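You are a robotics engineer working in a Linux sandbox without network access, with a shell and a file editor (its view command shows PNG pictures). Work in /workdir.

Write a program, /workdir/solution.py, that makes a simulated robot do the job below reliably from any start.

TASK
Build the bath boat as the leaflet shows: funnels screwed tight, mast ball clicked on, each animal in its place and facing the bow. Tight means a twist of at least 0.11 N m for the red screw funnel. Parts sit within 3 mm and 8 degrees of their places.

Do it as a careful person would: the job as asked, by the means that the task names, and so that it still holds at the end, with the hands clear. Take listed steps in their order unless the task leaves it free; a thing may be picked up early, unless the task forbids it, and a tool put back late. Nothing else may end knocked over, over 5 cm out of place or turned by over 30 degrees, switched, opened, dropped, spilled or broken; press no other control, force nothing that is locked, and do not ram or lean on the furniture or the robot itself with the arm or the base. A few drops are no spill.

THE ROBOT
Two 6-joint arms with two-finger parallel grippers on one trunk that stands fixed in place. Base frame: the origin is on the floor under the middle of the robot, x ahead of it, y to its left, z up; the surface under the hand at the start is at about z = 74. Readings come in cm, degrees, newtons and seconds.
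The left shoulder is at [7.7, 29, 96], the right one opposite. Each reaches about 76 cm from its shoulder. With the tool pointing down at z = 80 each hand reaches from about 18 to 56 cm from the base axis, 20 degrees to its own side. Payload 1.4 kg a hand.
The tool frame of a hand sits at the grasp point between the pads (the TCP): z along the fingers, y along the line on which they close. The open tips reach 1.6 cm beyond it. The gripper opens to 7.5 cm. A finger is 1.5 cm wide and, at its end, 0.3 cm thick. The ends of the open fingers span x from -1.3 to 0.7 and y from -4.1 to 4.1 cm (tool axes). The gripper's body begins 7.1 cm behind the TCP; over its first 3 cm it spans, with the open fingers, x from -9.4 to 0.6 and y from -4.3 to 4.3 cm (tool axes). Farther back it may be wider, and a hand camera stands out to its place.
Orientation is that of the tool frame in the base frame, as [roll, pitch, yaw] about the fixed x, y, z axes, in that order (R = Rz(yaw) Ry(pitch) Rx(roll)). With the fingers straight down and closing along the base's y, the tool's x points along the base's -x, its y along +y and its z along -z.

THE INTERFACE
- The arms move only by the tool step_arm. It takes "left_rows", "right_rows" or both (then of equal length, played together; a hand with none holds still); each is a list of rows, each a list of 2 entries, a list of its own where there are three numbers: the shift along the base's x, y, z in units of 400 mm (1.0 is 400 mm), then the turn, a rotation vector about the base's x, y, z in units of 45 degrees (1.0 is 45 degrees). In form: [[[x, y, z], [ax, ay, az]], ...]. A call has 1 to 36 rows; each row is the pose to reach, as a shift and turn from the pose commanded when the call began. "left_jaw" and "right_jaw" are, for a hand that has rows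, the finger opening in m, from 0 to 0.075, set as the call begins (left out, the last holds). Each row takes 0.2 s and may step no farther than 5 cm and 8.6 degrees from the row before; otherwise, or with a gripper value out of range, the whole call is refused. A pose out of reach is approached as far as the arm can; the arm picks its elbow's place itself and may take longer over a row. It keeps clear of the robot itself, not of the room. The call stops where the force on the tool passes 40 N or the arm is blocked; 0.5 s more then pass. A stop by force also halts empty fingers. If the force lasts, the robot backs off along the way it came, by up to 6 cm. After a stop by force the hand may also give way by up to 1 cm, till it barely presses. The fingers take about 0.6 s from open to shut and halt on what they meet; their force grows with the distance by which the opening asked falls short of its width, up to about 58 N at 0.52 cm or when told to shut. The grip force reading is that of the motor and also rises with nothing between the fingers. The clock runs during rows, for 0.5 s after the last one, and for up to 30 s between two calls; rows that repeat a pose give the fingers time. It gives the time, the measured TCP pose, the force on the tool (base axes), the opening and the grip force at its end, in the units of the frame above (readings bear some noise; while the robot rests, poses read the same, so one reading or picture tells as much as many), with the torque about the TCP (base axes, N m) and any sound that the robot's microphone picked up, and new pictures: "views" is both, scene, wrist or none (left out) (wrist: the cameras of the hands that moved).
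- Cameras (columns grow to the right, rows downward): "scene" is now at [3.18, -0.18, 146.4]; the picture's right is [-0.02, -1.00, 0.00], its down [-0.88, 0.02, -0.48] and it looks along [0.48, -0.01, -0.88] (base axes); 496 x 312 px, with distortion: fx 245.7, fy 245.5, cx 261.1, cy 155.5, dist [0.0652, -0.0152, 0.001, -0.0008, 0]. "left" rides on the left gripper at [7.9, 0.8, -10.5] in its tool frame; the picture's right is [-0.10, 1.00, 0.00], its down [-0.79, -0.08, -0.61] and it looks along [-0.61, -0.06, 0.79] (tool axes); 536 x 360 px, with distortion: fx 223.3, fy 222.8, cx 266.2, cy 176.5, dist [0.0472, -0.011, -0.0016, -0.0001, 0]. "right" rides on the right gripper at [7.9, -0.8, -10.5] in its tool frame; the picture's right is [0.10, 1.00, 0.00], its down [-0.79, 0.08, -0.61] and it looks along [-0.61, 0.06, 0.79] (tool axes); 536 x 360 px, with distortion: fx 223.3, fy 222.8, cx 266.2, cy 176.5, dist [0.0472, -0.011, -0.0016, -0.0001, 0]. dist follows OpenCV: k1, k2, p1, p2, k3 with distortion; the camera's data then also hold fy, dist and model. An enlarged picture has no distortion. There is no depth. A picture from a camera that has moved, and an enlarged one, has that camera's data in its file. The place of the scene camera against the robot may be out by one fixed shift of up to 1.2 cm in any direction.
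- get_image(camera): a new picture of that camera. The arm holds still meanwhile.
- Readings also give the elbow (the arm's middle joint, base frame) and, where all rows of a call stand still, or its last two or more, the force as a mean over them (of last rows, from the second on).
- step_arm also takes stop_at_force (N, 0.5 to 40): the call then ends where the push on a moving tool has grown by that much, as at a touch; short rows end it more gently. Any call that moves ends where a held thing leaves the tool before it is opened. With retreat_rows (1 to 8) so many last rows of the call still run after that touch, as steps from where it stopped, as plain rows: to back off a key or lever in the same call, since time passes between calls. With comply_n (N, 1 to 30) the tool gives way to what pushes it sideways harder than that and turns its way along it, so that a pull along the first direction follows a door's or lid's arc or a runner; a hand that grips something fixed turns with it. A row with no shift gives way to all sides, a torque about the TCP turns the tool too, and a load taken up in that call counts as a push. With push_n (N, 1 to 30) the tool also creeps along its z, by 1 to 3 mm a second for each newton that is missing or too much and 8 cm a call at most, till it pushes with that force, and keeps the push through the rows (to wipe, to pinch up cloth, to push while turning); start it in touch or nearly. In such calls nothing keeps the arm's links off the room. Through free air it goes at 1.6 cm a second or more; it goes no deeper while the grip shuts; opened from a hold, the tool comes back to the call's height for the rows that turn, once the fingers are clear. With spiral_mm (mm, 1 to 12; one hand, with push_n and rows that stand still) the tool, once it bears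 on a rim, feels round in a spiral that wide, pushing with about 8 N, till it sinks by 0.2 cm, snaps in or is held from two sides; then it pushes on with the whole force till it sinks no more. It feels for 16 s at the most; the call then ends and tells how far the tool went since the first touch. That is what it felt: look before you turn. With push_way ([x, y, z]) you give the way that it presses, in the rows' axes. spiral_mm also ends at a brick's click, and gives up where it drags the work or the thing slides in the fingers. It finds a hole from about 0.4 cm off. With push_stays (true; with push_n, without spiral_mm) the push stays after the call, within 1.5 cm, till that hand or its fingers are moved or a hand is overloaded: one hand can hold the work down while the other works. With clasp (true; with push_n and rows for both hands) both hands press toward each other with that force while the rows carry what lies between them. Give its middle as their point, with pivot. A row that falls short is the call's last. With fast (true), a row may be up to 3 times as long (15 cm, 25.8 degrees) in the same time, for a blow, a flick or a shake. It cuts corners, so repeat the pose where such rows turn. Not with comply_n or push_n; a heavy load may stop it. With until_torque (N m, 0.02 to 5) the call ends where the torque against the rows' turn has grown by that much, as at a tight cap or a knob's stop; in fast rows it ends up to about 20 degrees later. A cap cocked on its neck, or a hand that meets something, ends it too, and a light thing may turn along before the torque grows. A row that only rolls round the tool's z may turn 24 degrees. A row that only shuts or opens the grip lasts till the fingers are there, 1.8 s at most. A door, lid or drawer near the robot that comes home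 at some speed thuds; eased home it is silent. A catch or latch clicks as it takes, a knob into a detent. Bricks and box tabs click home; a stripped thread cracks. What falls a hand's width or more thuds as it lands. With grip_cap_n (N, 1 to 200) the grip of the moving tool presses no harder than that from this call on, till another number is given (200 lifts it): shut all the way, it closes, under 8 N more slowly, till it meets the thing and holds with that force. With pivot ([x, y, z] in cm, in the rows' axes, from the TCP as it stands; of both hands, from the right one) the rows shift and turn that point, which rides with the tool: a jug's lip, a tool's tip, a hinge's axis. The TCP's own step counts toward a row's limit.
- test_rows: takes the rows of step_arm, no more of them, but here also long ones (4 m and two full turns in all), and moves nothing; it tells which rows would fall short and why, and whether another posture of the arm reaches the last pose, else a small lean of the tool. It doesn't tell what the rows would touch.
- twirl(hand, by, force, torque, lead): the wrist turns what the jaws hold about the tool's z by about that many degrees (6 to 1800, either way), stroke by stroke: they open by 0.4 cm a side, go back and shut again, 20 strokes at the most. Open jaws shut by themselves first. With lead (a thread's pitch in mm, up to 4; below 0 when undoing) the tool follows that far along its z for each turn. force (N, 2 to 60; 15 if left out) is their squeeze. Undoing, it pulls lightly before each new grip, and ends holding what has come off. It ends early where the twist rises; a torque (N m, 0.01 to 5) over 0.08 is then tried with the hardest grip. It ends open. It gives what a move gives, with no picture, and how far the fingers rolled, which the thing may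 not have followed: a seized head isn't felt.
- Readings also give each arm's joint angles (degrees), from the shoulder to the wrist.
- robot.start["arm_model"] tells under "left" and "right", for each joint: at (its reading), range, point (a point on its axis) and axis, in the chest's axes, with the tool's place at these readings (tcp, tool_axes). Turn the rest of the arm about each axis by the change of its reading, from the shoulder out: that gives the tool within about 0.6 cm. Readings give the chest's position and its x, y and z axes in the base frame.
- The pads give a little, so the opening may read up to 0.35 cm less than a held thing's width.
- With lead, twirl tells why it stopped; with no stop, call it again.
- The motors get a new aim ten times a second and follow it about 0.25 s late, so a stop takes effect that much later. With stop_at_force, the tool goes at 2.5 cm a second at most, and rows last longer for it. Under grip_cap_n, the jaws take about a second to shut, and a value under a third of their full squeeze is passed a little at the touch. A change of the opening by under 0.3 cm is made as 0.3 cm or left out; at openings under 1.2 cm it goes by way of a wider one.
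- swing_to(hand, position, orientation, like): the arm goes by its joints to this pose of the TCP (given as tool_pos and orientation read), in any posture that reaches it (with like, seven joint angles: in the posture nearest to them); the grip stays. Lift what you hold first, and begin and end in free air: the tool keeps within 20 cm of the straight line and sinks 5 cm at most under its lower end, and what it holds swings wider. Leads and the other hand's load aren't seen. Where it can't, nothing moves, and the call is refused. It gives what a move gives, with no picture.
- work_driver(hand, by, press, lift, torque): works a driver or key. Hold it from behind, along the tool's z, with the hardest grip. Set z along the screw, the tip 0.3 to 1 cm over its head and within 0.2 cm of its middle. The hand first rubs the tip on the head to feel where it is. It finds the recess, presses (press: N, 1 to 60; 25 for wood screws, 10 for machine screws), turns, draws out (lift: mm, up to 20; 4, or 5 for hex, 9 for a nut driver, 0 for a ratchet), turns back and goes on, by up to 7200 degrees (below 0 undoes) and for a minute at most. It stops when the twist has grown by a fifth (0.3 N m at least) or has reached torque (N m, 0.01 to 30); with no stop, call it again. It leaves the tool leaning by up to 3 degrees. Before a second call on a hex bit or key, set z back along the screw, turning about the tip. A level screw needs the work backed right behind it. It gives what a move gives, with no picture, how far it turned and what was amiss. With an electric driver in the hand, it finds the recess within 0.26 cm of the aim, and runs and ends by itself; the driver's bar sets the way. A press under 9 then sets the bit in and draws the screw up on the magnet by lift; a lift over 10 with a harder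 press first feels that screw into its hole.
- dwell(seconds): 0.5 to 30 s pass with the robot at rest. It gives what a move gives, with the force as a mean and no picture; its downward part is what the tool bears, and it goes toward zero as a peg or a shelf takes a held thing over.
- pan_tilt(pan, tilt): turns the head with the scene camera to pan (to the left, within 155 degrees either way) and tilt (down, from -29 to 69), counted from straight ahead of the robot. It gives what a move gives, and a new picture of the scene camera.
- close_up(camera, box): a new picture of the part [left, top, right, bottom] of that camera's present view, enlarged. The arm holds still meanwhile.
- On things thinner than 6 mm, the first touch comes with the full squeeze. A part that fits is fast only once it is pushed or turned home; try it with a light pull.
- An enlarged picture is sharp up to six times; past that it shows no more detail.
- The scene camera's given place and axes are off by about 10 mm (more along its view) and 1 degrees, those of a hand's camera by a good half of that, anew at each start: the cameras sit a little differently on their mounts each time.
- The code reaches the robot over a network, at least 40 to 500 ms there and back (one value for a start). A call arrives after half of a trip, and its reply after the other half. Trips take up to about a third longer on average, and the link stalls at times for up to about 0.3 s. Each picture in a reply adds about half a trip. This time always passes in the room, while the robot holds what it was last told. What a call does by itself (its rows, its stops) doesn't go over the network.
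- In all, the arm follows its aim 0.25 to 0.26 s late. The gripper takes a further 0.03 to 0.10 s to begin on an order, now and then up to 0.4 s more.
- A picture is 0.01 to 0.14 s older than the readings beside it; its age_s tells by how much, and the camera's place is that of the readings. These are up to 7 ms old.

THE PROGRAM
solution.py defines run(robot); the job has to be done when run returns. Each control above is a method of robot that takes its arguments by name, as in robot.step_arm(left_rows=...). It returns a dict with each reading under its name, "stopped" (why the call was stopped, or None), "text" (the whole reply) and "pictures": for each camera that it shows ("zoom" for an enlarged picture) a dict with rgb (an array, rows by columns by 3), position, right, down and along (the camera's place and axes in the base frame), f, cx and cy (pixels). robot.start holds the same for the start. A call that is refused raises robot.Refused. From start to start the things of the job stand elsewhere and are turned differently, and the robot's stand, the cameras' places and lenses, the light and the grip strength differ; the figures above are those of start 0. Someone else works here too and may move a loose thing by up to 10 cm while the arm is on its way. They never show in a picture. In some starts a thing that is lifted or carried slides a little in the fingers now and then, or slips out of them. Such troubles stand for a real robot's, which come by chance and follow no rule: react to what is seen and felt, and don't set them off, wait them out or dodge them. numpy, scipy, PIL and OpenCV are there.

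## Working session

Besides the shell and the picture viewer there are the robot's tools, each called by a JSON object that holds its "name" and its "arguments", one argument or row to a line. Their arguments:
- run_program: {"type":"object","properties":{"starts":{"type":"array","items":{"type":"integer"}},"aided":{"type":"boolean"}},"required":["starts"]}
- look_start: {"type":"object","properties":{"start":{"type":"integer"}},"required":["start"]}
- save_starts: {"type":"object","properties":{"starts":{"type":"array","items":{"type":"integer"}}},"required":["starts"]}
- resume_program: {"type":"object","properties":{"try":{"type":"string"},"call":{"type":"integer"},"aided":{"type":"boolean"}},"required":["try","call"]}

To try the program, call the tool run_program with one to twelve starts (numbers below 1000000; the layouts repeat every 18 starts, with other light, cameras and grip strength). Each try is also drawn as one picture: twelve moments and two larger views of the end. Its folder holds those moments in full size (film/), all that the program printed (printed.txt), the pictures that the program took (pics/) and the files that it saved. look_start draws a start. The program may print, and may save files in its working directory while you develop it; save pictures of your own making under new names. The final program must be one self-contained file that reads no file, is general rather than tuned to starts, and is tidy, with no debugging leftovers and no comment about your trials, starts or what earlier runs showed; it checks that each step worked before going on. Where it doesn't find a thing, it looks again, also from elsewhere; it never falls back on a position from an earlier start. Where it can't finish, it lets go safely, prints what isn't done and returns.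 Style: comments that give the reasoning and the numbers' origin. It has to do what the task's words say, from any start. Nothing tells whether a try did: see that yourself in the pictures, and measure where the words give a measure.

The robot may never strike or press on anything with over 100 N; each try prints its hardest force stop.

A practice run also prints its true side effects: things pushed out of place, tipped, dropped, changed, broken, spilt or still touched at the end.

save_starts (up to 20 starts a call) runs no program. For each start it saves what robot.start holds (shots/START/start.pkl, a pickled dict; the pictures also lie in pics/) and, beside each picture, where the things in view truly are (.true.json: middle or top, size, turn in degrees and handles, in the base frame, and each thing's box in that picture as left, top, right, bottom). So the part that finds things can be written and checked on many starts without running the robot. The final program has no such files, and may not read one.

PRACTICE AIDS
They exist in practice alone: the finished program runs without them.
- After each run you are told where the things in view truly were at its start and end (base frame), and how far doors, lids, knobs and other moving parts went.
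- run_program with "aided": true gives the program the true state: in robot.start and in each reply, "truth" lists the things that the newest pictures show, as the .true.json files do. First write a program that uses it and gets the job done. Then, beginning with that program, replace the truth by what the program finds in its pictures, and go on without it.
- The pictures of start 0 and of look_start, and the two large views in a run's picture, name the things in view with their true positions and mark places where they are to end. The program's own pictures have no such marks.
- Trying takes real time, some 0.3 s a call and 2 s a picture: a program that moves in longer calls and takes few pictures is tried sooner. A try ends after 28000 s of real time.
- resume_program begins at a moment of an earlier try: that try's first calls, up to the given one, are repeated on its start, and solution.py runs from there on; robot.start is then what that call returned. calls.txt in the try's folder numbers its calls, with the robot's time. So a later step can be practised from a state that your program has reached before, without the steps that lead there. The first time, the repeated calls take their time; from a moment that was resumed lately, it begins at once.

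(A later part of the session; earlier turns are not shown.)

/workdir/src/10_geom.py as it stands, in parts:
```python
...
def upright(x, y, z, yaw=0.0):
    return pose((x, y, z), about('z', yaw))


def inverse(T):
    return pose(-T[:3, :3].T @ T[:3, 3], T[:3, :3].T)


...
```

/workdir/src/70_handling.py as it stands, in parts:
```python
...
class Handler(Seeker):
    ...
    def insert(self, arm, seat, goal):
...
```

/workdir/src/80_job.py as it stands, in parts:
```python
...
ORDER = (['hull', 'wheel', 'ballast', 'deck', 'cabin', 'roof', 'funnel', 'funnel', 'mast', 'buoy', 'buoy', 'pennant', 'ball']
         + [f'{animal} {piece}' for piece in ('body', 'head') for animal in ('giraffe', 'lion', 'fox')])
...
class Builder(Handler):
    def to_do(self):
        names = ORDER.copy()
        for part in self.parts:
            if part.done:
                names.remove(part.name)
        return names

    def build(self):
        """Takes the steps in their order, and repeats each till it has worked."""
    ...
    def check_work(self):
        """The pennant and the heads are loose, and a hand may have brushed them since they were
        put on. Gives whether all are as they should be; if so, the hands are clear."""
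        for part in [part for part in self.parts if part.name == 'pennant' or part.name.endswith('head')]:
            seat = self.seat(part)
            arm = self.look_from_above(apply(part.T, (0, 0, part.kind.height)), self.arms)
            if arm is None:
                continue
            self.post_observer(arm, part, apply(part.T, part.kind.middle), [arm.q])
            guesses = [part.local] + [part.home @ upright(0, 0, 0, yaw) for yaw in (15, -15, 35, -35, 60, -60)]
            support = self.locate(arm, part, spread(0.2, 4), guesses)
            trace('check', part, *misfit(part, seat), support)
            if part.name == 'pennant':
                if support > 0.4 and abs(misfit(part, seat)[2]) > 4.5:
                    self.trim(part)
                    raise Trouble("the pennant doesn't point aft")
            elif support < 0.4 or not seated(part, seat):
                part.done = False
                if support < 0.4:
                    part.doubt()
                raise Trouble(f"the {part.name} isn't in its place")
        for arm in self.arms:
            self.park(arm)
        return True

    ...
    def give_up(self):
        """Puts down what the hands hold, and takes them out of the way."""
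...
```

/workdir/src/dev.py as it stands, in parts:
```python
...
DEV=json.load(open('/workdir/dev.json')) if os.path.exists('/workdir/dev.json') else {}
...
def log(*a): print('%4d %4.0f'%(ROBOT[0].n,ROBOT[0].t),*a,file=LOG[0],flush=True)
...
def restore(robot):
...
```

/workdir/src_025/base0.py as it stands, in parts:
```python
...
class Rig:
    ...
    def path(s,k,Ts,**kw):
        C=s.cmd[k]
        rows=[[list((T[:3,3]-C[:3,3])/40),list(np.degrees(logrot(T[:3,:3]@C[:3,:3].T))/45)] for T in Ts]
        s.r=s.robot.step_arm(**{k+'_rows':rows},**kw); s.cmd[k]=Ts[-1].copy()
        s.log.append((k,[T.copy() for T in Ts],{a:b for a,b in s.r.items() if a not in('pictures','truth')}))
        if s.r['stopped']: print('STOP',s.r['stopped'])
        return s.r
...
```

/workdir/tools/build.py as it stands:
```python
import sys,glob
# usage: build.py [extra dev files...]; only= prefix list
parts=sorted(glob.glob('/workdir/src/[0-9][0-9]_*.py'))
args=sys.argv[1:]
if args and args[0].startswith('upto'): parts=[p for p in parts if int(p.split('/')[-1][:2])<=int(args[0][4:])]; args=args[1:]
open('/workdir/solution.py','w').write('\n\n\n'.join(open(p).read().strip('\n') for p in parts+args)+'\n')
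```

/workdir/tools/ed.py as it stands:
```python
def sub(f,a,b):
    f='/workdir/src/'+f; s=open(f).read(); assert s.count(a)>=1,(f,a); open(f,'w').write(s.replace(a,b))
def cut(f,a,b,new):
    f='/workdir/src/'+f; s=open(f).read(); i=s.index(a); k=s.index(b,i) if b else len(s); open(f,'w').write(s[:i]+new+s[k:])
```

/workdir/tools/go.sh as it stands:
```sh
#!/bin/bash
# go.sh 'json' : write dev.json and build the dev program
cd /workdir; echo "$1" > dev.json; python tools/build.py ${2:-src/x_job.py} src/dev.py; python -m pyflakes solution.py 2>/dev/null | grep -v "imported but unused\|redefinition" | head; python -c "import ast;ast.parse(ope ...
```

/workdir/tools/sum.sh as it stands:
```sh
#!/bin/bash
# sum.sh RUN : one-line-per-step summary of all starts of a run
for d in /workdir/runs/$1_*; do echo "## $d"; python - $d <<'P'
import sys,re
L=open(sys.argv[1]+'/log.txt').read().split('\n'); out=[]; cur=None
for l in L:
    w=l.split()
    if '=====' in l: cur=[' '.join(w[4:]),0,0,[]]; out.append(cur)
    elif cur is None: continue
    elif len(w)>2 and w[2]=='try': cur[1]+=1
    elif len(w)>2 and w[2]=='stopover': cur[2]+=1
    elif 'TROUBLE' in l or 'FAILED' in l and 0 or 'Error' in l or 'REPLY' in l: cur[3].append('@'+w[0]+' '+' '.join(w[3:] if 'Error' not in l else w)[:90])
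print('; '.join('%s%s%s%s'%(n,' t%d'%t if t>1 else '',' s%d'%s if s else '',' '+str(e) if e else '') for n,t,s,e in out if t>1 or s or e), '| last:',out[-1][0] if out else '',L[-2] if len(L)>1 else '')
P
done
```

```bash
cd /workdir && cat > src/x_job.py <<'E'
CUR=[None]
_awk=awkwardness; OFF=[np.eye(4)]
def awkwardness(s): return _awk(OFF[0]@s)
def exercise(B,n):
    if n in DEV.get('tow',[]):
        back=B.bring_boat_back; todo=[3,5,7,10,14,19]
        def f():
            if len(ORDER)+1-len(B.to_do()) in todo:
                todo.pop(0); B.site=upright(38,3,74,-102) if len(todo)%2 else upright(34,-3,74,-90); OFF[0]=upright(34,-3,74,-90)@inverse(B.site); log('EXERCISE tow')
            back()
        B.bring_boat_back=f
    if n in DEV.get('trim',[]):
        seat=B.seat
        def g(p):
            s=seat(p)
            if p.name=='pennant' and not p.done: s.local=s.local@upright(0,0,0,(12,-25)[n%2])
            return s
        B.seat=g
def run(robot):
    B,step=restore(robot); CUR[0]=B
    ORDER[:]=[n for n in ORDER if n not in DEV.get('skip',[])]
    exercise(B,int(os.getcwd().split('start')[-1].split('_')[0]))
    if step: B.set_up=lambda:None
    else: log('=====',0,'setup')
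    try:
        B.build(); log('BUILT'); print('BUILT')
    except (Failure,Trouble) as e:
        log('FAILED',e); print('FAILED',B.to_do()[:1],e)
        if 'until' not in str(e): B.give_up()
E
python - <<'E'
import sys; sys.path.insert(0,'tools')
from ed import *
sub('80_job.py',"[part.home @ upright(0, 0, 0, yaw) for yaw in (15, -15, 35, -35, 60, -60)]","[seat.local @ upright(0, 0, 0, yaw) for yaw in (15, -15, 35, -35, 60, -60)]")
E
tools/go.sh '{"tow":[37,38,39],"trim":[40,41,42]}'
```

```text
(no output)
```

{"name": "run_program", "arguments": {
  "starts": [37,38,39,40,41,42,43,44,45,46,47,48]
}}

```text
start 37: the program ran to its end; ended at 2702 s after 1475 calls; force stops 0; side effects: none; picture: runs/031_start37/film.png
truly, at the start (base frame, cm): blue boat hull middle [64.5, -5.6, 80.1], turned 11.0 degrees; steel ballast bar middle [60.0, 19.1, 74.8], turned 126.0 degrees; red paddle wheel middle [49.1, 41.6, 76.1], turned 153.0 degrees; cream boat deck middle [35.4, -7.0, 75.4], turned -91.0 degrees; white boat cabin middle [37.1, 18.9, 76.0], turned -28.0 degrees; green cabin roof middle [50.2, 23.2, 74.5], turned -130.0 degrees; brown boat mast middle [32.4, -33.8, 80.3], turned -82.0 degrees; striped lifebuoy middle [36.1, -44.2, 74.6], turned 106.0 degrees; striped lifebuoy middle [74.3, -38.6, 74.6], turned 105.0 degrees; yellow pennant middle [51.4, -24.5, 75.5], turned 179.0 degrees; giraffe body middle [54.4, -32.5, 77.4], turned -3.0 degrees; giraffe head middle [47.2, -49.6, 75.8], turned -119.0 degrees; lion body middle [71.9, -22.8, 76.3], turned -42.0 degrees; lion head middle [44.1, -39.5, 75.8], turned -35.0 degrees; fox body middle [44.5, -25.1, 76.3], turned -58.0 degrees; fox head middle [51.6, 11.4, 75.7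], turned 6.0 degrees
truly, at the end (base frame, cm): blue boat hull middle [33.8, -0.9, 80.1], turned -98.0 degrees; red paddle wheel middle [36.0, 13.5, 77.3], turned 82.0 degrees; cream boat deck middle [33.4, -3.0, 79.9], turned -100.0 degrees; white boat cabin middle [34.6, 4.4, 81.9], turned -100.0 degrees; green cabin roof middle [34.6, 4.3, 84.4], turned 81.0 degrees; brown boat mast middle [32.5, -7.7, 85.2], turned -30.0 degrees; striped lifebuoy middle [32.4, -7.6, 81.1], turned 79.0 degrees; striped lifebuoy middle [32.5, -7.6, 82.3], turned 113.0 degrees; yellow pennant middle [32.7, -6.4, 88.9], turned -99.0 degrees; giraffe body middle [31.8, -12.6, 82.3], turned 81.0 degrees; giraffe head middle [31.7, -13.0, 86.7], turned -99.0 degrees; lion body middle [30.6, -2.7, 81.2], turned -10.0 degrees; lion head middle [30.6, -2.9, 84.5], turned -99.0 degrees; fox body middle [36.1, -3.6, 81.2], turned -99.0 degrees; fox head middle [36.0, -4.2, 84.4], turned -100.0 degrees; red screw funnel middle [34.2, 1.7, 86.7], turned -14.0 degrees
BUILT

start 38: the program ran to its end; ended at 2495 s after 1463 calls; force stops 0; side effects: none; picture: runs/031_start38/film.png
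truly, at the start (base frame, cm): blue boat hull middle [51.8, -6.9, 80.1], turned -94.0 degrees; steel ballast bar middle [27.6, 24.1, 74.8], turned -97.0 degrees; red paddle wheel middle [54.2, 29.1, 76.1], turned -40.0 degrees; cream boat deck middle [35.4, -5.9, 75.4], turned -82.0 degrees; white boat cabin middle [33.8, 32.5, 76.0], turned -16.0 degrees; green cabin roof middle [37.1, 21.5, 74.5], turned 35.0 degrees; brown boat mast middle [39.4, -37.2, 80.3], turned -83.0 degrees; striped lifebuoy middle [38.8, -43.4, 74.6], turned 113.0 degrees; striped lifebuoy middle [66.0, -27.5, 74.6], turned -107.0 degrees; yellow pennant middle [37.1, -31.1, 75.5], turned -140.0 degrees; giraffe body middle [45.5, -45.0, 77.4], turned -128.0 degrees; giraffe head middle [48.1, -57.9, 75.8], turned 165.0 degrees; lion body middle [48.4, -28.3, 76.3], turned 144.0 degrees; lion head middle [68.5, -35.1, 75.8], turned 3.0 degrees; fox body middle [51.2, -34.5, 76.3], turned 91.0 degrees; fox head middle [28.6, -41.1, 75.7], turned 52.0 degrees
truly, at the end (base frame, cm): blue boat hull middle [34.2, -0.2, 80.1], turned -96.0 degrees; red paddle wheel middle [35.5, 14.4, 77.3], turned -96.0 degrees; cream boat deck middle [34.0, -2.3, 79.9], turned -96.0 degrees; white boat cabin middle [34.8, 5.1, 81.9], turned -96.0 degrees; green cabin roof middle [34.8, 5.1, 84.4], turned -96.0 degrees; brown boat mast middle [33.5, -7.1, 85.2], turned -26.0 degrees; striped lifebuoy middle [33.4, -7.1, 81.1], turned 170.0 degrees; striped lifebuoy middle [33.4, -7.2, 82.3], turned -142.0 degrees; yellow pennant middle [33.6, -5.7, 88.9], turned -95.0 degrees; giraffe body middle [33.1, -12.0, 82.3], turned 174.0 degrees; giraffe head middle [33.1, -12.4, 86.7], turned -96.0 degrees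; lion body middle [31.3, -2.2, 81.2], turned -96.0 degrees; lion head middle [31.3, -2.3, 84.5], turned -95.0 degrees; fox body middle [36.8, -2.8, 81.2], turned -6.0 degrees; fox head middle [36.8, -3.3, 84.4], turned -95.0 degrees; red screw funnel middle [34.5, 2.4, 86.7], turned 53.0 degrees
BUILT

start 39: the program ran to its end; ended at 2972 s after 1659 calls; force stops 0; side effects: none; picture: runs/031_start39/film.png
truly, at the start (base frame, cm): blue boat hull middle [60.9, -5.7, 80.1], turned -82.0 degrees; steel ballast bar middle [65.2, 35.8, 74.8], turned 32.0 degrees; red paddle wheel middle [64.0, 25.9, 76.1], turned -119.0 degrees; cream boat deck middle [43.2, -6.0, 75.4], turned -83.0 degrees; white boat cabin middle [54.8, 41.0, 76.0], turned -131.0 degrees; green cabin roof middle [52.1, 20.6, 74.5], turned 102.0 degrees; brown boat mast middle [51.6, -41.7, 80.3], turned -116.0 degrees; striped lifebuoy middle [47.1, -24.8, 74.6], turned -173.0 degrees; striped lifebuoy middle [71.0, -46.4, 74.6], turned -52.0 degrees; yellow pennant middle [39.1, -43.1, 75.5], turned 54.0 degrees; giraffe body middle [54.0, -36.4, 77.4], turned -10.0 degrees; giraffe head middle [73.5, -33.0, 75.8], turned 20.0 degrees; lion body middle [63.3, -31.3, 76.3], turned -92.0 degrees; lion head middle [55.0, -30.3, 75.8], turned -4.0 degrees; fox body middle [40.6, -29.8, 76.3], turned -96.0 degrees; fox head middle [49.3, -30.0, 75.7], turned 175.0 degrees
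truly, at the end (base frame, cm): blue boat hull middle [38.4, -0.8, 80.1], turned -99.0 degrees; red paddle wheel middle [40.8, 13.6, 77.3], turned 81.0 degrees; cream boat deck middle [37.8, -2.9, 79.9], turned -100.0 degrees; white boat cabin middle [39.2, 4.5, 81.9], turned 81.0 degrees; green cabin roof middle [39.2, 4.4, 84.4], turned 81.0 degrees; brown boat mast middle [36.9, -7.7, 85.2], turned 7.0 degrees; striped lifebuoy middle [36.9, -7.8, 81.1], turned -95.0 degrees; striped lifebuoy middle [36.9, -7.7, 82.3], turned 73.0 degrees; yellow pennant middle [37.2, -6.3, 88.9], turned -101.0 degrees; giraffe body middle [36.1, -12.5, 82.3], turned -11.0 degrees; giraffe head middle [36.0, -12.8, 86.7], turned -101.0 degrees; lion body middle [35.1, -2.5, 81.2], turned 79.0 degrees; lion head middle [35.1, -2.6, 84.5], turned -100.0 degrees; fox body middle [40.6, -3.6, 81.2], turned -100.0 degrees; fox head middle [40.5, -4.1, 84.4], turned -100.0 degrees; red screw funnel middle [39.6, 7.1, 86.7], turned 169.0 degrees
BUILT

start 40: the program ran to its end; ended at 2266 s after 1438 calls; force stops 0; side effects: none; picture: runs/031_start40/film.png
truly, at the start (base frame, cm): blue boat hull middle [64.1, 3.7, 80.1], turned -180.0 degrees; steel ballast bar middle [68.1, 32.7, 74.8], turned 60.0 degrees; red paddle wheel middle [33.9, 26.0, 76.1], turned -10.0 degrees; cream boat deck middle [38.8, 5.0, 75.4], turned -90.0 degrees; white boat cabin middle [60.1, 24.2, 76.0], turned -25.0 degrees; green cabin roof middle [49.4, 39.8, 74.5], turned -65.0 degrees; brown boat mast middle [37.2, -20.9, 80.3], turned -104.0 degrees; striped lifebuoy middle [35.7, -35.4, 74.6], turned -80.0 degrees; striped lifebuoy middle [52.6, -31.2, 74.6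], turned -163.0 degrees; yellow pennant middle [61.3, -40.1, 75.5], turned 52.0 degrees; giraffe body middle [49.8, -10.4, 77.4], turned -150.0 degrees; giraffe head middle [44.0, -22.4, 75.8], turned -167.0 degrees; lion body middle [50.2, -43.5, 76.3], turned -132.0 degrees; lion head middle [45.4, -15.8, 75.8], turned -169.0 degrees; fox body middle [62.4, -9.2, 76.3], turned -78.0 degrees; fox head middle [61.4, -16.6, 75.7], turned -100.0 degrees
truly, at the end (base frame, cm): blue boat hull middle [36.0, 0.3, 80.1], turned -102.0 degrees; red paddle wheel middle [39.0, 14.5, 77.3], turned -102.0 degrees; cream boat deck middle [35.6, -1.9, 79.9], turned -102.0 degrees; white boat cabin middle [37.1, 5.4, 81.9], turned -102.0 degrees; green cabin roof middle [37.2, 5.4, 84.4], turned -102.0 degrees; brown boat mast middle [34.6, -6.6, 85.2], turned -90.0 degrees; striped lifebuoy middle [34.5, -6.6, 82.3], turned 110.0 degrees; yellow pennant middle [34.8, -5.3, 88.9], turned -101.0 degrees; giraffe body middle [33.6, -11.4, 82.3], turned 78.0 degrees; giraffe head middle [33.5, -11.8, 86.7], turned -102.0 degrees; lion body middle [32.9, -1.5, 81.2], turned -12.0 degrees; lion head middle [32.9, -1.6, 84.5], turned -103.0 degrees; fox body middle [38.4, -2.6, 81.2], turned -102.0 degrees; fox head middle [38.3, -3.2, 84.4], turned -102.0 degrees; red screw funnel middle [37.7, 8.1, 86.7], turned 129.0 degrees; red screw funnel middle [36.6, 2.8, 86.7], turned 115.0 degrees
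BUILT

start 41: the program ran to its end; ended at 2611 s after 1565 calls; force stops 0; side effects: none; picture: runs/031_start41/film.png
truly, at the start (base frame, cm): blue boat hull middle [52.9, 5.1, 80.1], turned -91.0 degrees; steel ballast bar middle [35.3, 24.9, 74.8], turned 69.0 degrees; red paddle wheel middle [36.4, 34.7, 76.1], turned -117.0 degrees; cream boat deck middle [38.0, 5.0, 75.4], turned -87.0 degrees; white boat cabin middle [64.3, 19.5, 76.0], turned 102.0 degrees; green cabin roof middle [57.2, 32.1, 74.5], turned 80.0 degrees; brown boat mast middle [32.5, -23.5, 80.3], turned -77.0 degrees; striped lifebuoy middle [59.0, -29.3, 74.6], turned -159.0 degrees; striped lifebuoy middle [56.8, -18.2, 74.6], turned 106.0 degrees; yellow pennant middle [39.6, -36.6, 75.5], turned 158.0 degrees; giraffe body middle [66.6, 2.9, 77.4], turned 78.0 degrees; giraffe head middle [63.8, -19.8, 75.8], turned -74.0 degrees; lion body middle [48.5, -31.5, 76.3], turned -162.0 degrees; lion head middle [70.1, -3.8, 75.8], turned 159.0 degrees; fox body middle [37.5, -12.9, 76.3], turned -115.0 degrees; fox head middle [39.2, -18.8, 75.7], turned 162.0 degrees
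truly, at the end (base frame, cm): blue boat hull middle [34.1, 7.6, 80.1], turned -90.0 degrees; red paddle wheel middle [34.3, 22.2, 77.3], turned 90.0 degrees; cream boat deck middle [34.2, 5.3, 79.9], turned -90.0 degrees; white boat cabin middle [34.2, 12.9, 81.9], turned 90.0 degrees; green cabin roof middle [34.2, 12.8, 84.4], turned 89.0 degrees; brown boat mast middle [34.2, 0.6, 85.2], turned -47.0 degrees; striped lifebuoy middle [34.3, 0.4, 82.3], turned -127.0 degrees; striped lifebuoy middle [34.3, 0.5, 81.1], turned 134.0 degrees; yellow pennant middle [34.2, 1.9, 88.9], turned -92.0 degrees; giraffe body middle [34.2, -4.4, 82.3], turned 90.0 degrees; giraffe head middle [34.2, -4.8, 86.7], turned -89.0 degrees; lion body middle [31.4, 5.2, 81.2], turned 0.0 degrees; lion head middle [31.4, 5.1, 84.5], turned -90.0 degrees; fox body middle [37.0, 5.2, 81.2], turned 0.0 degrees; fox head middle [37.0, 4.8, 84.4], turned -89.0 degrees; red screw funnel middle [34.1, 15.6, 86.7], turned -62.0 degrees
BUILT

start 42: the program ran to its end; ended at 2324 s after 1418 calls; force stops 0; side effects: none; picture: runs/031_start42/film.png
truly, at the start (base frame, cm): blue boat hull middle [68.9, -3.7, 80.1], turned 5.0 degrees; steel ballast bar middle [45.8, 17.7, 74.8], turned 117.0 degrees; red paddle wheel middle [34.8, 21.2, 76.1], turned -168.0 degrees; cream boat deck middle [37.6, -1.2, 75.4], turned -87.0 degrees; white boat cabin middle [49.4, 32.9, 76.0], turned 6.0 degrees; green cabin roof middle [61.6, 25.9, 74.5], turned 60.0 degrees; brown boat mast middle [54.8, -41.4, 80.3], turned -116.0 degrees; striped lifebuoy middle [68.4, -39.7, 74.6], turned 166.0 degrees; striped lifebuoy middle [43.0, -26.0, 74.6], turned 90.0 degrees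; yellow pennant middle [43.8, -33.3, 75.5], turned 24.0 degrees; giraffe body middle [50.0, -52.6, 77.4], turned -162.0 degrees; giraffe head middle [36.3, -28.2, 75.8], turned 119.0 degrees; lion body middle [56.4, -27.6, 76.3], turned 6.0 degrees; lion head middle [56.9, -48.6, 75.8], turned -34.0 degrees; fox body middle [76.3, -27.2, 76.3], turned -169.0 degrees; fox head middle [67.7, -23.6, 75.7], turned -79.0 degrees
truly, at the end (base frame, cm): blue boat hull middle [34.9, -2.2, 80.1], turned -94.0 degrees; red paddle wheel middle [35.8, 12.3, 77.3], turned 86.0 degrees; cream boat deck middle [34.8, -4.5, 79.9], turned -94.0 degrees; white boat cabin middle [35.2, 3.0, 81.9], turned -94.0 degrees; green cabin roof middle [35.2, 3.0, 84.4], turned -94.0 degrees; brown boat mast middle [34.5, -9.3, 85.2], turned -77.0 degrees; striped lifebuoy middle [34.5, -9.2, 82.3], turned -139.0 degrees; striped lifebuoy middle [34.6, -9.4, 81.1], turned 43.0 degrees; yellow pennant middle [34.5, -8.0, 88.9], turned -92.0 degrees; giraffe body middle [34.2, -14.2, 82.3], turned 86.0 degrees; giraffe head middle [34.2, -14.6, 86.7], turned -93.0 degrees; lion body middle [32.0, -4.4, 81.2], turned -93.0 degrees; lion head middle [32.0, -4.6, 84.5], turned -93.0 degrees; fox body middle [37.6, -4.8, 81.2], turned 176.0 degrees; fox head middle [37.6, -5.2, 84.4], turned -94.0 degrees; red screw funnel middle [35.0, 0.3, 86.7], turned 151.0 degrees
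BUILT

start 43: the program ran to its end; ended at 2031 s after 1013 calls; force stops 0; side effects: none; picture: runs/031_start43/film.png
truly, at the start (base frame, cm): blue boat hull middle [54.1, 4.8, 80.1], turned -90.0 degrees; steel ballast bar middle [38.0, 29.5, 74.8], turned -2.0 degrees; red paddle wheel middle [33.1, 39.3, 76.1], turned -7.0 degrees; cream boat deck middle [37.3, 5.0, 75.4], turned -90.0 degrees; white boat cabin middle [52.7, 30.1, 76.0], turned 138.0 degrees; green cabin roof middle [56.2, 56.1, 74.5], turned 72.0 degrees; brown boat mast middle [47.2, -28.7, 80.3], turned -119.0 degrees; striped lifebuoy middle [40.4, -18.1, 74.6], turned 140.0 degrees; striped lifebuoy middle [71.3, 4.6, 74.6], turned 93.0 degrees; yellow pennant middle [71.0, -14.1, 75.5], turned 78.0 degrees; giraffe body middle [46.8, -20.7, 77.4], turned 146.0 degrees; giraffe head middle [68.7, -35.6, 75.8], turned 81.0 degrees; lion body middle [40.5, -26.7, 76.3], turned -21.0 degrees; lion head middle [57.0, -24.8, 75.8], turned -137.0 degrees; fox body middle [50.3, -34.6, 76.3], turned -19.0 degrees; fox head middle [31.6, -26.4, 75.7], turned -147.0 degrees
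truly, at the end (base frame, cm): blue boat hull middle [33.8, -0.1, 80.1], turned -96.0 degrees; red paddle wheel middle [35.4, 14.3, 77.3], turned -96.0 degrees; cream boat deck middle [33.6, -2.3, 79.9], turned -96.0 degrees; white boat cabin middle [34.4, 5.1, 81.9], turned 84.0 degrees; green cabin roof middle [34.4, 5.0, 84.4], turned -96.0 degrees; brown boat mast middle [33.1, -7.1, 85.2], turned -80.0 degrees; striped lifebuoy middle [33.0, -7.0, 81.1], turned 55.0 degrees; striped lifebuoy middle [71.3, 4.6, 74.6], turned 93.0 degrees; yellow pennant middle [71.0, -14.1, 75.5], turned 78.0 degrees; giraffe body middle [46.8, -20.7, 77.4], turned 146.0 degrees; giraffe head middle [68.7, -35.6, 75.8], turned 81.0 degrees; lion body middle [40.5, -26.7, 76.3], turned -21.0 degrees; lion head middle [57.0, -24.8, 75.8], turned -137.0 degrees; fox body middle [50.3, -34.6, 76.3], turned -19.0 degrees; fox head middle [31.6, -26.4, 75.7], turned -147.0 degrees; red screw funnel middle [34.6, 7.8, 86.7], turned -96.0 degrees
FAILED ['buoy'] the buoy is out of reach

start 44: the program ran to its end; ended at 2399 s after 1336 calls; force stops 0; side effects: none; picture: runs/031_start44/film.png
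truly, at the start (base frame, cm): blue boat hull middle [64.3, 2.7, 80.1], turned -2.0 degrees; steel ballast bar middle [54.9, 38.0, 74.8], turned 69.0 degrees; red paddle wheel middle [27.6, 27.8, 76.1], turned 56.0 degrees; cream boat deck middle [32.5, 2.8, 75.4], turned -89.0 degrees; white boat cabin middle [38.8, 43.5, 76.0], turned 27.0 degrees; green cabin roof middle [52.9, 21.6, 74.5], turned -142.0 degrees; brown boat mast middle [37.1, -33.2, 80.3], turned -99.0 degrees; striped lifebuoy middle [32.8, -17.0, 74.6], turned -100.0 degrees; striped lifebuoy middle [31.0, -25.2, 74.6], turned 163.0 degrees; yellow pennant middle [47.4, -30.4, 75.5], turned 130.0 degrees; giraffe body middle [56.1, -8.3, 77.4], turned -39.0 degrees; giraffe head middle [45.0, -18.0, 75.8], turned -173.0 degrees; lion body middle [62.6, -37.0, 76.3], turned 119.0 degrees; lion head middle [55.3, -33.8, 75.8], turned 11.0 degrees; fox body middle [53.3, -15.6, 76.3], turned 30.0 degrees; fox head middle [38.2, -43.1, 75.7], turned -171.0 degrees
truly, at the end (base frame, cm): blue boat hull middle [33.7, 3.4, 80.1], turned -99.0 degrees; red paddle wheel middle [35.9, 17.8, 77.3], turned 81.0 degrees; cream boat deck middle [33.4, 1.1, 79.9], turned -99.0 degrees; white boat cabin middle [34.6, 8.5, 81.9], turned -99.0 degrees; green cabin roof middle [34.6, 8.5, 84.4], turned 80.0 degrees; brown boat mast middle [32.6, -3.6, 85.2], turned -53.0 degrees; striped lifebuoy middle [32.6, -3.4, 82.3], turned -138.0 degrees; yellow pennant middle [32.8, -2.2, 88.9], turned -100.0 degrees; giraffe body middle [31.8, -8.4, 82.3], turned 171.0 degrees; giraffe head middle [31.7, -8.8, 86.7], turned -100.0 degrees; lion body middle [30.6, 1.5, 81.2], turned 82.0 degrees; lion head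 middle [30.6, 1.3, 84.5], turned -98.0 degrees; fox body middle [36.1, 0.5, 81.2], turned 81.0 degrees; fox head middle [36.1, 0.0, 84.4], turned -99.0 degrees; red screw funnel middle [34.2, 5.9, 86.7], turned 175.0 degrees; red screw funnel middle [35.0, 11.2, 86.7], turned 60.0 degrees
BUILT

start 45: the program ran to its end; ended at 2632 s after 1552 calls; force stops 0; side effects: none; picture: runs/031_start45/film.png
truly, at the start (base frame, cm): blue boat hull middle [53.8, -16.2, 80.1], turned -90.0 degrees; steel ballast bar middle [34.9, 6.5, 74.8], turned -162.0 degrees; red paddle wheel middle [49.4, 8.1, 76.1], turned 105.0 degrees; cream boat deck middle [37.0, -14.8, 75.4], turned -88.0 degrees; white boat cabin middle [45.6, 25.2, 76.0], turned -104.0 degrees; green cabin roof middle [36.3, 18.3, 74.5], turned 97.0 degrees; brown boat mast middle [42.2, -52.1, 80.3], turned -76.0 degrees; striped lifebuoy middle [60.2, -61.1, 74.6], turned -62.0 degrees; striped lifebuoy middle [47.8, -43.6, 74.6], turned -2.0 degrees; yellow pennant middle [59.0, -39.7, 75.5], turned 80.0 degrees; giraffe body middle [40.9, -35.2, 77.4], turned -103.0 degrees; giraffe head middle [67.7, -9.1, 75.8], turned 48.0 degrees; lion body middle [47.8, -51.2, 76.3], turned 176.0 degrees; lion head middle [66.3, -24.5, 75.8], turned 80.0 degrees; fox body middle [45.1, -60.0, 76.3], turned 24.0 degrees; fox head middle [55.0, -45.7, 75.7], turned 9.0 degrees
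truly, at the end (base frame, cm): blue boat hull middle [35.4, -14.2, 80.1], turned -97.0 degrees; red paddle wheel middle [37.1, 0.2, 77.3], turned 83.0 degrees; cream boat deck middle [35.2, -16.5, 79.9], turned -97.0 degrees; white boat cabin middle [36.1, -9.1, 81.9], turned 83.0 degrees; green cabin roof middle [36.1, -9.1, 84.4], turned 83.0 degrees; brown boat mast middle [34.5, -21.2, 85.2], turned -41.0 degrees; striped lifebuoy middle [34.4, -21.3, 82.3], turned -51.0 degrees; striped lifebuoy middle [34.4, -21.2, 81.1], turned 172.0 degrees; yellow pennant middle [34.8, -19.9, 88.9], turned -98.0 degrees; giraffe body middle [34.0, -26.2, 82.3], turned 173.0 degrees; giraffe head middle [33.9, -26.6, 86.7], turned -97.0 degrees; lion body middle [32.5, -16.3, 81.2], turned 83.0 degrees; lion head middle [32.5, -16.4, 84.5], turned -97.0 degrees; fox body middle [37.9, -16.9, 81.2], turned 173.0 degrees; fox head middle [37.8, -17.4, 84.4], turned -98.0 degrees; red screw funnel middle [36.4, -6.4, 86.7], turned -155.0 degrees
BUILT

start 46: the program ran to its end; ended at 2816 s after 1406 calls; force stops 0; side effects: none; picture: runs/031_start46/film.png
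truly, at the start (base frame, cm): blue boat hull middle [64.3, -9.7, 80.1], turned 21.0 degrees; steel ballast bar middle [59.3, 29.6, 74.8], turned -169.0 degrees; red paddle wheel middle [41.4, 30.6, 76.1], turned 85.0 degrees; cream boat deck middle [32.9, -0.5, 75.4], turned -85.0 degrees; white boat cabin middle [48.5, 7.7, 76.0], turned -159.0 degrees; green cabin roof middle [51.3, 19.4, 74.5], turned -1.0 degrees; brown boat mast middle [41.7, -45.7, 80.3], turned -127.0 degrees; striped lifebuoy middle [34.7, -21.9, 74.6], turned 31.0 degrees; striped lifebuoy middle [34.7, -43.6, 74.6], turned -17.0 degrees; yellow pennant middle [67.3, -36.6, 75.5], turned 90.0 degrees; giraffe body middle [41.1, -27.1, 77.4], turned 123.0 degrees; giraffe head middle [26.1, -25.1, 75.8], turned 17.0 degrees; lion body middle [56.0, -30.8, 76.3], turned 77.0 degrees; lion head middle [41.3, -21.3, 75.8], turned 66.0 degrees; fox body middle [48.8, -27.6, 76.3], turned -75.0 degrees; fox head middle [55.5, -38.0, 75.7], turned -138.0 degrees
truly, at the end (base frame, cm): blue boat hull middle [34.1, -0.7, 80.1], turned -94.0 degrees; red paddle wheel middle [35.1, 13.8, 77.3], turned -94.0 degrees; cream boat deck middle [33.9, -2.9, 79.9], turned -94.0 degrees; white boat cabin middle [34.5, 4.5, 81.9], turned 86.0 degrees; green cabin roof middle [34.5, 4.5, 84.4], turned -94.0 degrees; brown boat mast middle [33.5, -7.8, 85.2], turned -69.0 degrees; striped lifebuoy middle [33.6, -7.9, 82.3], turned -73.0 degrees; striped lifebuoy middle [33.4, -7.7, 81.1], turned -36.0 degrees; yellow pennant middle [33.6, -6.4, 88.9], turned -94.0 degrees; giraffe body middle [33.3, -12.6, 82.3], turned 86.0 degrees; giraffe head middle [33.2, -13.0, 86.7], turned -93.0 degrees;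 lion body middle [31.1, -2.8, 81.2], turned -2.0 degrees; lion head middle [31.1, -2.9, 84.5], turned -93.0 degrees; fox body middle [36.8, -3.3, 81.2], turned 176.0 degrees; fox head middle [36.8, -3.8, 84.4], turned -94.0 degrees; red screw funnel middle [34.7, 7.2, 86.7], turned 56.0 degrees
BUILT

start 47: the program ran to its end; ended at 2556 s after 1373 calls; force stops 0; side effects: none; picture: runs/031_start47/film.png
truly, at the start (base frame, cm): blue boat hull middle [66.9, -10.2, 80.1], turned -21.0 degrees; steel ballast bar middle [56.1, 7.7, 74.8], turned 67.0 degrees; red paddle wheel middle [33.9, 24.3, 76.1], turned 51.0 degrees; cream boat deck middle [41.4, -7.2, 75.4], turned -91.0 degrees; white boat cabin middle [52.4, 34.9, 76.0], turned -166.0 degrees; green cabin roof middle [47.4, 16.3, 74.5], turned -20.0 degrees; brown boat mast middle [51.0, -48.0, 80.3], turned -129.0 degrees; striped lifebuoy middle [40.9, -25.9, 74.6], turned -2.0 degrees; striped lifebuoy middle [40.4, -33.2, 74.6], turned -24.0 degrees; yellow pennant middle [62.6, -45.8, 75.5], turned -37.0 degrees; giraffe body middle [57.9, -33.0, 77.4], turned -88.0 degrees; giraffe head middle [35.7, -51.1, 75.8], turned -49.0 degrees; lion body middle [37.4, -42.2, 76.3], turned -79.0 degrees; lion head middle [71.3, -26.7, 75.8], turned 98.0 degrees; fox body middle [50.8, -31.9, 76.3], turned -145.0 degrees; fox head middle [67.2, -33.6, 75.7], turned -57.0 degrees
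truly, at the end (base frame, cm): blue boat hull middle [35.2, -9.0, 80.1], turned -89.0 degrees; red paddle wheel middle [35.2, 5.6, 77.3], turned -89.0 degrees; cream boat deck middle [35.3, -11.3, 79.9], turned -89.0 degrees; white boat cabin middle [35.2, -3.8, 81.9], turned 91.0 degrees; green cabin roof middle [35.2, -3.8, 84.4], turned -90.0 degrees; brown boat mast middle [35.3, -16.0, 85.2], turned -25.0 degrees; striped lifebuoy middle [35.3, -16.1, 82.3], turned -13.0 degrees; striped lifebuoy middle [35.2, -16.1, 81.1], turned -51.0 degrees; yellow pennant middle [35.2, -14.6, 88.9], turned -89.0 degrees; giraffe body middle [35.4, -21.0, 82.3], turned 1.0 degrees; giraffe head middle [35.4, -21.4, 86.7], turned -89.0 degrees; lion body middle [32.5, -11.4, 81.2], turned -88.0 degrees; lion head middle [32.5, -11.5, 84.5], turned -87.0 degrees; fox body middle [38.1, -11.4, 81.2], turned -89.0 degrees; fox head middle [38.1, -11.8, 84.4], turned -89.0 degrees; red screw funnel middle [35.1, -1.0, 86.7], turned 39.0 degrees
BUILT

start 48: the program ran to its end; ended at 2349 s after 1375 calls; force stops 0; side effects: none; picture: runs/031_start48/film.png
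truly, at the start (base frame, cm): blue boat hull middle [66.4, -3.4, 80.1], turned 16.0 degrees; steel ballast bar middle [51.3, 12.4, 74.8], turned -159.0 degrees; red paddle wheel middle [42.7, 24.7, 76.1], turned -79.0 degrees; cream boat deck middle [38.5, -1.6, 75.4], turned -92.0 degrees; white boat cabin middle [61.6, 20.0, 76.0], turned -9.0 degrees; green cabin roof middle [42.6, 38.8, 74.5], turned 8.0 degrees; brown boat mast middle [44.5, -33.3, 80.3], turned -71.0 degrees; striped lifebuoy middle [48.7, -21.7, 74.6], turned 142.0 degrees; striped lifebuoy middle [53.2, -34.4, 74.6], turned 96.0 degrees; yellow pennant middle [51.0, -41.4, 75.5], turned 52.0 degrees; giraffe body middle [37.8, -33.8, 77.4], turned -84.0 degrees; giraffe head middle [67.9, -36.2, 75.8], turned -56.0 degrees; lion body middle [39.4, -26.2, 76.3], turned -48.0 degrees; lion head middle [60.3, -39.9, 75.8], turned -57.0 degrees; fox body middle [51.5, -48.0, 76.3], turned -21.0 degrees; fox head middle [60.9, -19.7, 75.7], turned 70.0 degrees
truly, at the end (base frame, cm): blue boat hull middle [34.7, 1.1, 80.1], turned -98.0 degrees; red paddle wheel middle [36.6, 15.5, 77.3], turned -98.0 degrees; cream boat deck middle [34.3, -1.1, 79.9], turned -98.0 degrees; white boat cabin middle [35.5, 6.2, 81.9], turned -98.0 degrees; green cabin roof middle [35.5, 6.3, 84.4], turned -98.0 degrees; brown boat mast middle [33.6, -5.9, 85.2], turned -35.0 degrees; striped lifebuoy middle [33.5, -5.8, 81.1], turned 141.0 degrees; striped lifebuoy middle [33.6, -5.7, 82.3], turned 149.0 degrees; yellow pennant middle [33.8, -4.4, 88.9], turned -99.0 degrees; giraffe body middle [33.0, -10.7, 82.3], turned -98.0 degrees; giraffe head middle [32.9, -11.1, 86.7], turned -97.0 degrees;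 lion body middle [31.6, -0.9, 81.2], turned 82.0 degrees; lion head middle [31.6, -1.1, 84.5], turned -97.0 degrees; fox body middle [37.1, -1.6, 81.2], turned 82.0 degrees; fox head middle [37.0, -2.1, 84.4], turned -98.0 degrees; red screw funnel middle [35.8, 9.0, 86.7], turned -123.0 degrees
BUILT
```

```bash
cd /workdir && tools/sum.sh 031 | cut -c1-700; grep -h " tow \| check \|make room" runs/031_start3[789]/log.txt runs/031_start4[012]/log.txt | cut -c1-150
```

```text
## /workdir/runs/031_start37
ballast t2 s1; buoy s1; ball ['@1074 heard: snap']; lion body s1; fox body t2; lion head s1; end ["@1437 the pennant doesn't point aft"] | last: end 1475 2702 end, real 2873 s
## /workdir/runs/031_start38
cabin t2; buoy t2 ["@949 the buoy isn't seated"]; ball s1 ['@1094 heard: snap']; lion head s1; fox head s1 | last: end 1463 2495 end, real 2703 s
## /workdir/runs/031_start39
ballast t6 s1 ["@319 the ballast isn't seated", "@382 the ballast doesn't go down"]; deck t2; funnel t4; mast ['@985 the boat has been moved']; buoy s1 ["@1097 the buoy isn't where it was put"]; ball ['@1224 heard: snap']; lion body s2; giraffe head s1; lion head t2 s1 | last: end 1659 2972 end, real 3010 s
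## /workdir/runs/031_start40
ballast t5 s1; deck t2; ball t15 ["@1053 the ball doesn't find its place", '@1091 heard: snap']; fox body s1; end ["@1398 the pennant doesn't point aft"] | last: end 1438 2266 end, real 2420 s
## /workdir/runs/031_start41
ballast t3; cabin s1; funnel t2; mast t2 ['@817 the boat has been moved']; ball ['@1030 heard: snap']; giraffe body s1; lion body s1; fox body t4 s2; giraffe head s1; lion head s1; fox head t3; end ["@1504 the pennant doesn't point aft", "@1525 the pennant doesn't point aft"] | last: end 1565 2611 end, real 2756 s
## /workdir/runs/031_start42
hull s1 ['@145 the hull is out of reach']; ballast t2; roof ['@389 the fingers missed the roof']; ball t4 ['@1026 heard: snap']; fox body t2 s1; lion head s1; fox head s1; end ["@1380 the pennant doesn't point aft"] | last: end 1418 2324 end, real 2364 s
## /workdir/runs/031_start43
roof t2 s1 ["@398 the roof doesn't go down", "@410 the roof isn't where it was put"]; funnel s1; buoy ['@938 the buoy is out of reach', '@945 the buoy is out of reach', '@953 the buoy is out of reach', '@963 the buoy is out of reach', '@973 the buoy is out of reach', '@983 the buoy is out of reach', '@993 the buoy is out of reach', '@1002 the buoy is out of reach', '@1012 the buoy is out of reach'] | last: buoy 1013 2031 end, real 1988 s
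## /workdir/runs/031_start44
wheel ['@192 the left arm stopped short (stopped in row 6 (left hand): the held thing left the tool; th', "@201 the wheel isn't in the fingers"]; ballast t2; ball ['@975 heard: snap']; lion body t2 s1; giraffe head t3; lion head s1 | last: end 1336 2399 end, real 2482 s
## /workdir/runs/031_start45
wheel ["@166 the wheel isn't where it was"]; ballast t2 ['@227 the right arm stopped short (stopped in row 5 (right hand): the held thing left the tool; ']; cabin t2; roof ['@384 something has been moved']; funnel s1; funnel t2 s1; buoy t2 ["@935 the buoy isn't seated"]; buoy s1 ["@1004 the buoy isn't where it was put"]; ball s1 ['@1160 heard: snap']; lion body s1; giraffe head s1; lion head s1 ['@1396 the fingers missed the lion head', '@1399 something has been moved']; fox head t2 | last: end 1552 2632 end, real 2738 s
## /workdir/runs/031_start46
hull s1; ballast t3 s1; cabin ["@373 the cabin isn't where it was"]; funnel t3; buoy t2; pennant s1; ball ['@1090 heard: snap']; lion body t2 s1 | last: end 1406 2816 end, real 2815 s
## /workdir/runs/031_start47
roof ['@367 the left arm stopped short (stopped in row 6 (left hand): the held thing left the tool; th']; funnel t2; ball ['@960 the right arm stopped short (stopped in row 6 (right hand): the held thing left the tool; ', '@961 the right arm stopped short (stopped in row 1 (right hand): the held thing left the tool; ', '@1002 heard: snap']; lion body t2 s1; lion head s1; fox head s1 | last: end 1373 2556 end, real 2670 s
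## /workdir/runs/031_start48
hull s1; funnel ["@597 the funnel isn't where it was"]; mast ['@801 the boat has been moved']; ball ['@991 heard: snap']; fox body t3; giraffe head s1; lion head s1; fox head t4 | last: end 1375 2349 end, real 2446 s
 225  334 tow hull left [34.29 -6.31 74.  ] y-90.1 l0.0 [35.07 -4.7  74.  ] y-102.0 l0.0 [35.13 -4.78 74.  ] y-101.6 l0.0
 360  552 tow deck right [35.16 -4.89 74.  ] y-101.6 l0.0 [34.07 -6.2  74.  ] y-90.0 l0.0 [34.33 -5.76 74.  ] y-90.0 l0.0
 456  712 tow deck left [34.14 -5.8  74.  ] y-90.1 l0.0 [35.07  4.3  74.  ] y-102.0 l0.0 [34.94  3.9  74.  ] y-102.4 l0.0
 886 1589 tow deck right [34.89  4.33 74.  ] y-102.7 l0.0 [34.07 -3.2  74.  ] y-90.0 l0.0 [34.19 -2.14 74.  ] y-90.5 l0.0
1090 1932 tow deck right [34.23 -2.17 74.  ] y-89.7 l0.0 [38.07  2.8  74.  ] y-102.0 l0.0 [37.47  2.25 74.  ] y-101.1 l0.0
1371 2458 tow roof left [37.59  2.21 74.  ] y-102.2 l0.0 [34.07 -3.2  74.  ] y-90.0 l0.0 [35.2  -2.83 74.  ] y-89.5 l0.0
1425 2564 check pennant [ 0.08  0.04 -0.02] 0.52 12.04 0.88
1446 2615 check pennant [ 0.05  0.03 -0.08] 0.27 0.98 0.83
1455 2638 check fox head [ 0.05  0.08 -0.01] 0.49 0.42 0.78
1464 2660 check lion head [0.   0.07 0.01] 1.04 1.78 0.63
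1473 2689 check giraffe head [-0.02 -0.01 -0.02] 0.30 0.02 0.78
 230  324 tow hull right [33.73 -4.49 74.  ] y-90.1 l0.0 [36.84 -4.56 74.  ] y-90.0 l0.0 [36.63 -4.54 74.  ] y-89.6 l0.0
 326  472 tow deck left [36.67 -4.52 74.  ] y-90.0 l0.0 [33.84 -4.56 74.  ] y-90.0 l0.0 [34.71 -4.58 74.  ] y-90.0 l0.0
 427  622 tow deck left [34.66 -4.5  74.  ] y-90.3 l0.0 [36.84  1.44 74.  ] y-84.0 l0.0 [36.79  0.66 74.  ] y-85.3 l0.0
 856 1446 tow deck right [36.87  2.52 74.  ] y-94.5 l0.0 [33.84 -3.06 74.  ] y-90.0 l0.0 [34.11 -2.15 74.  ] y-90.6 l0.0
1109 1838 tow deck right [33.82 -2.18 74.  ] y-90.2 l0.0 [37.84  2.94 74.  ] y-102.0 l0.0 [37.19  2.32 74.  ] y-101.3 l0.0
1349 2265 tow roof left [37.35  2.23 74.  ] y-101.5 l0.0 [33.84 -3.06 74.  ] y-90.0 l0.0 [35.12 -2.25 74.  ] y-89.5 l0.0
1434 2408 check pennant [ 0.03 -0.04  0.04] 0.18 0.48 0.88
1443 2430 check fox head [ 0.03  0.03 -0.01] 0.41 -0.40 0.68
1452 2458 check lion head [0.03 0.04 0.02] 0.35 0.56 0.64
1461 2483 check giraffe head [0.   0.02 0.01] 0.28 0.26 0.76
 237  352 tow hull left [39.18 -3.52 74.  ] y-90.2 l0.0 [40.28  2.45 74.  ] y-102.0 l0.0 [40.23  2.18 74.  ] y-101.9 l0.0
 472  705 tow deck right [39.67  2.13 74.  ] y-103.3 l0.0 [39.28 -3.55 74.  ] y-90.0 l0.0 [39.48 -2.95 74.  ] y-89.8 l0.0
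 568  862 tow deck left [39.14 -3.04 74.  ] y-90.3 l0.0 [40.28  0.95 74.  ] y-102.0 l0.0 [39.88  0.65 74.  ] y-102.4 l0.0
1027 1768 tow deck right [38.71  2.01 74.  ] y-114.3 l0.0 [39.28 -3.55 74.  ] y-90.0 l0.0 [39.34 -2.73 74.  ] y-90.1 l0.0
1240 2144 tow deck right [39.1  -2.73 74.  ] y-90.5 l0.0 [40.28  2.45 74.  ] y-102.0 l0.0 [40.    1.78 74.  ] y-102.3 l0.0
1577 2797 tow roof left [40.26  1.95 74.  ] y-102.6 l0.0 [39.28 -3.55 74.  ] y-90.0 l0.0 [40.07 -2.94 74.  ] y-90.0 l0.0
1629 2884 check pennant [-0.02 -0.02  0.04] 0.38 -0.95 0.84
1639 2911 check fox head [0.07 0.05 0.01] 0.56 0.92 0.76
1648 2934 check lion head [-0.04 -0.03  0.02] 0.95 -1.21 0.63
1657 2962 check giraffe head [-0.02  0.03  0.02] 0.12 0.08 0.77
1386 2130 check pennant [ 0.   -0.01 -0.06] 0.10 11.42 0.90
1407 2180 check pennant [0.08 0.   0.03] 0.74 1.19 0.88
1416 2201 check fox head [0.04 0.04 0.03] 0.51 0.70 0.80
1425 2220 check lion head [0.03 0.05 0.  ] 0.29 -1.08 0.70
1435 2252 check giraffe head [-0.01 -0.06  0.06] 0.21 -0.52 0.76
 833 1367 tow deck left [26.33  6.27 74.  ] y-142.7 l0.0 [33.85  4.84 74.  ] y-90.0 l0.0 [33.66  5.01 74.  ] y-91.0 l0.0
1492 2432 check pennant [0.05 0.03 0.01] 0.48 -25.93 0.91
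1513 2479 check pennant [ 0.06 -0.02 -0.  ] 0.11 -6.62 0.88
1534 2526 check pennant [ 0.05 -0.02  0.05] 0.27 -2.06 0.87
1544 2550 check fox head [-0.02  0.04  0.02] 0.23 0.70 0.75
1554 2574 check lion head [-0.02  0.04  0.03] 1.04 -1.07 0.57
1563 2601 check giraffe head [-0.   -0.01  0.01] 0.10 1.10 0.82
1368 2203 check pennant [0.03 0.02 0.04] 0.24 11.68 0.92
1389 2247 check pennant [0.1  0.04 0.01] 0.63 1.47 0.90
1398 2269 check fox head [-0.03  0.04  0.02] 1.03 -1.39 0.70
1407 2290 check lion head [0.09 0.03 0.02] 0.29 0.16 0.58
1416 2314 check giraffe head [-0.01  0.02  0.01] 0.16 -0.30 0.77
```

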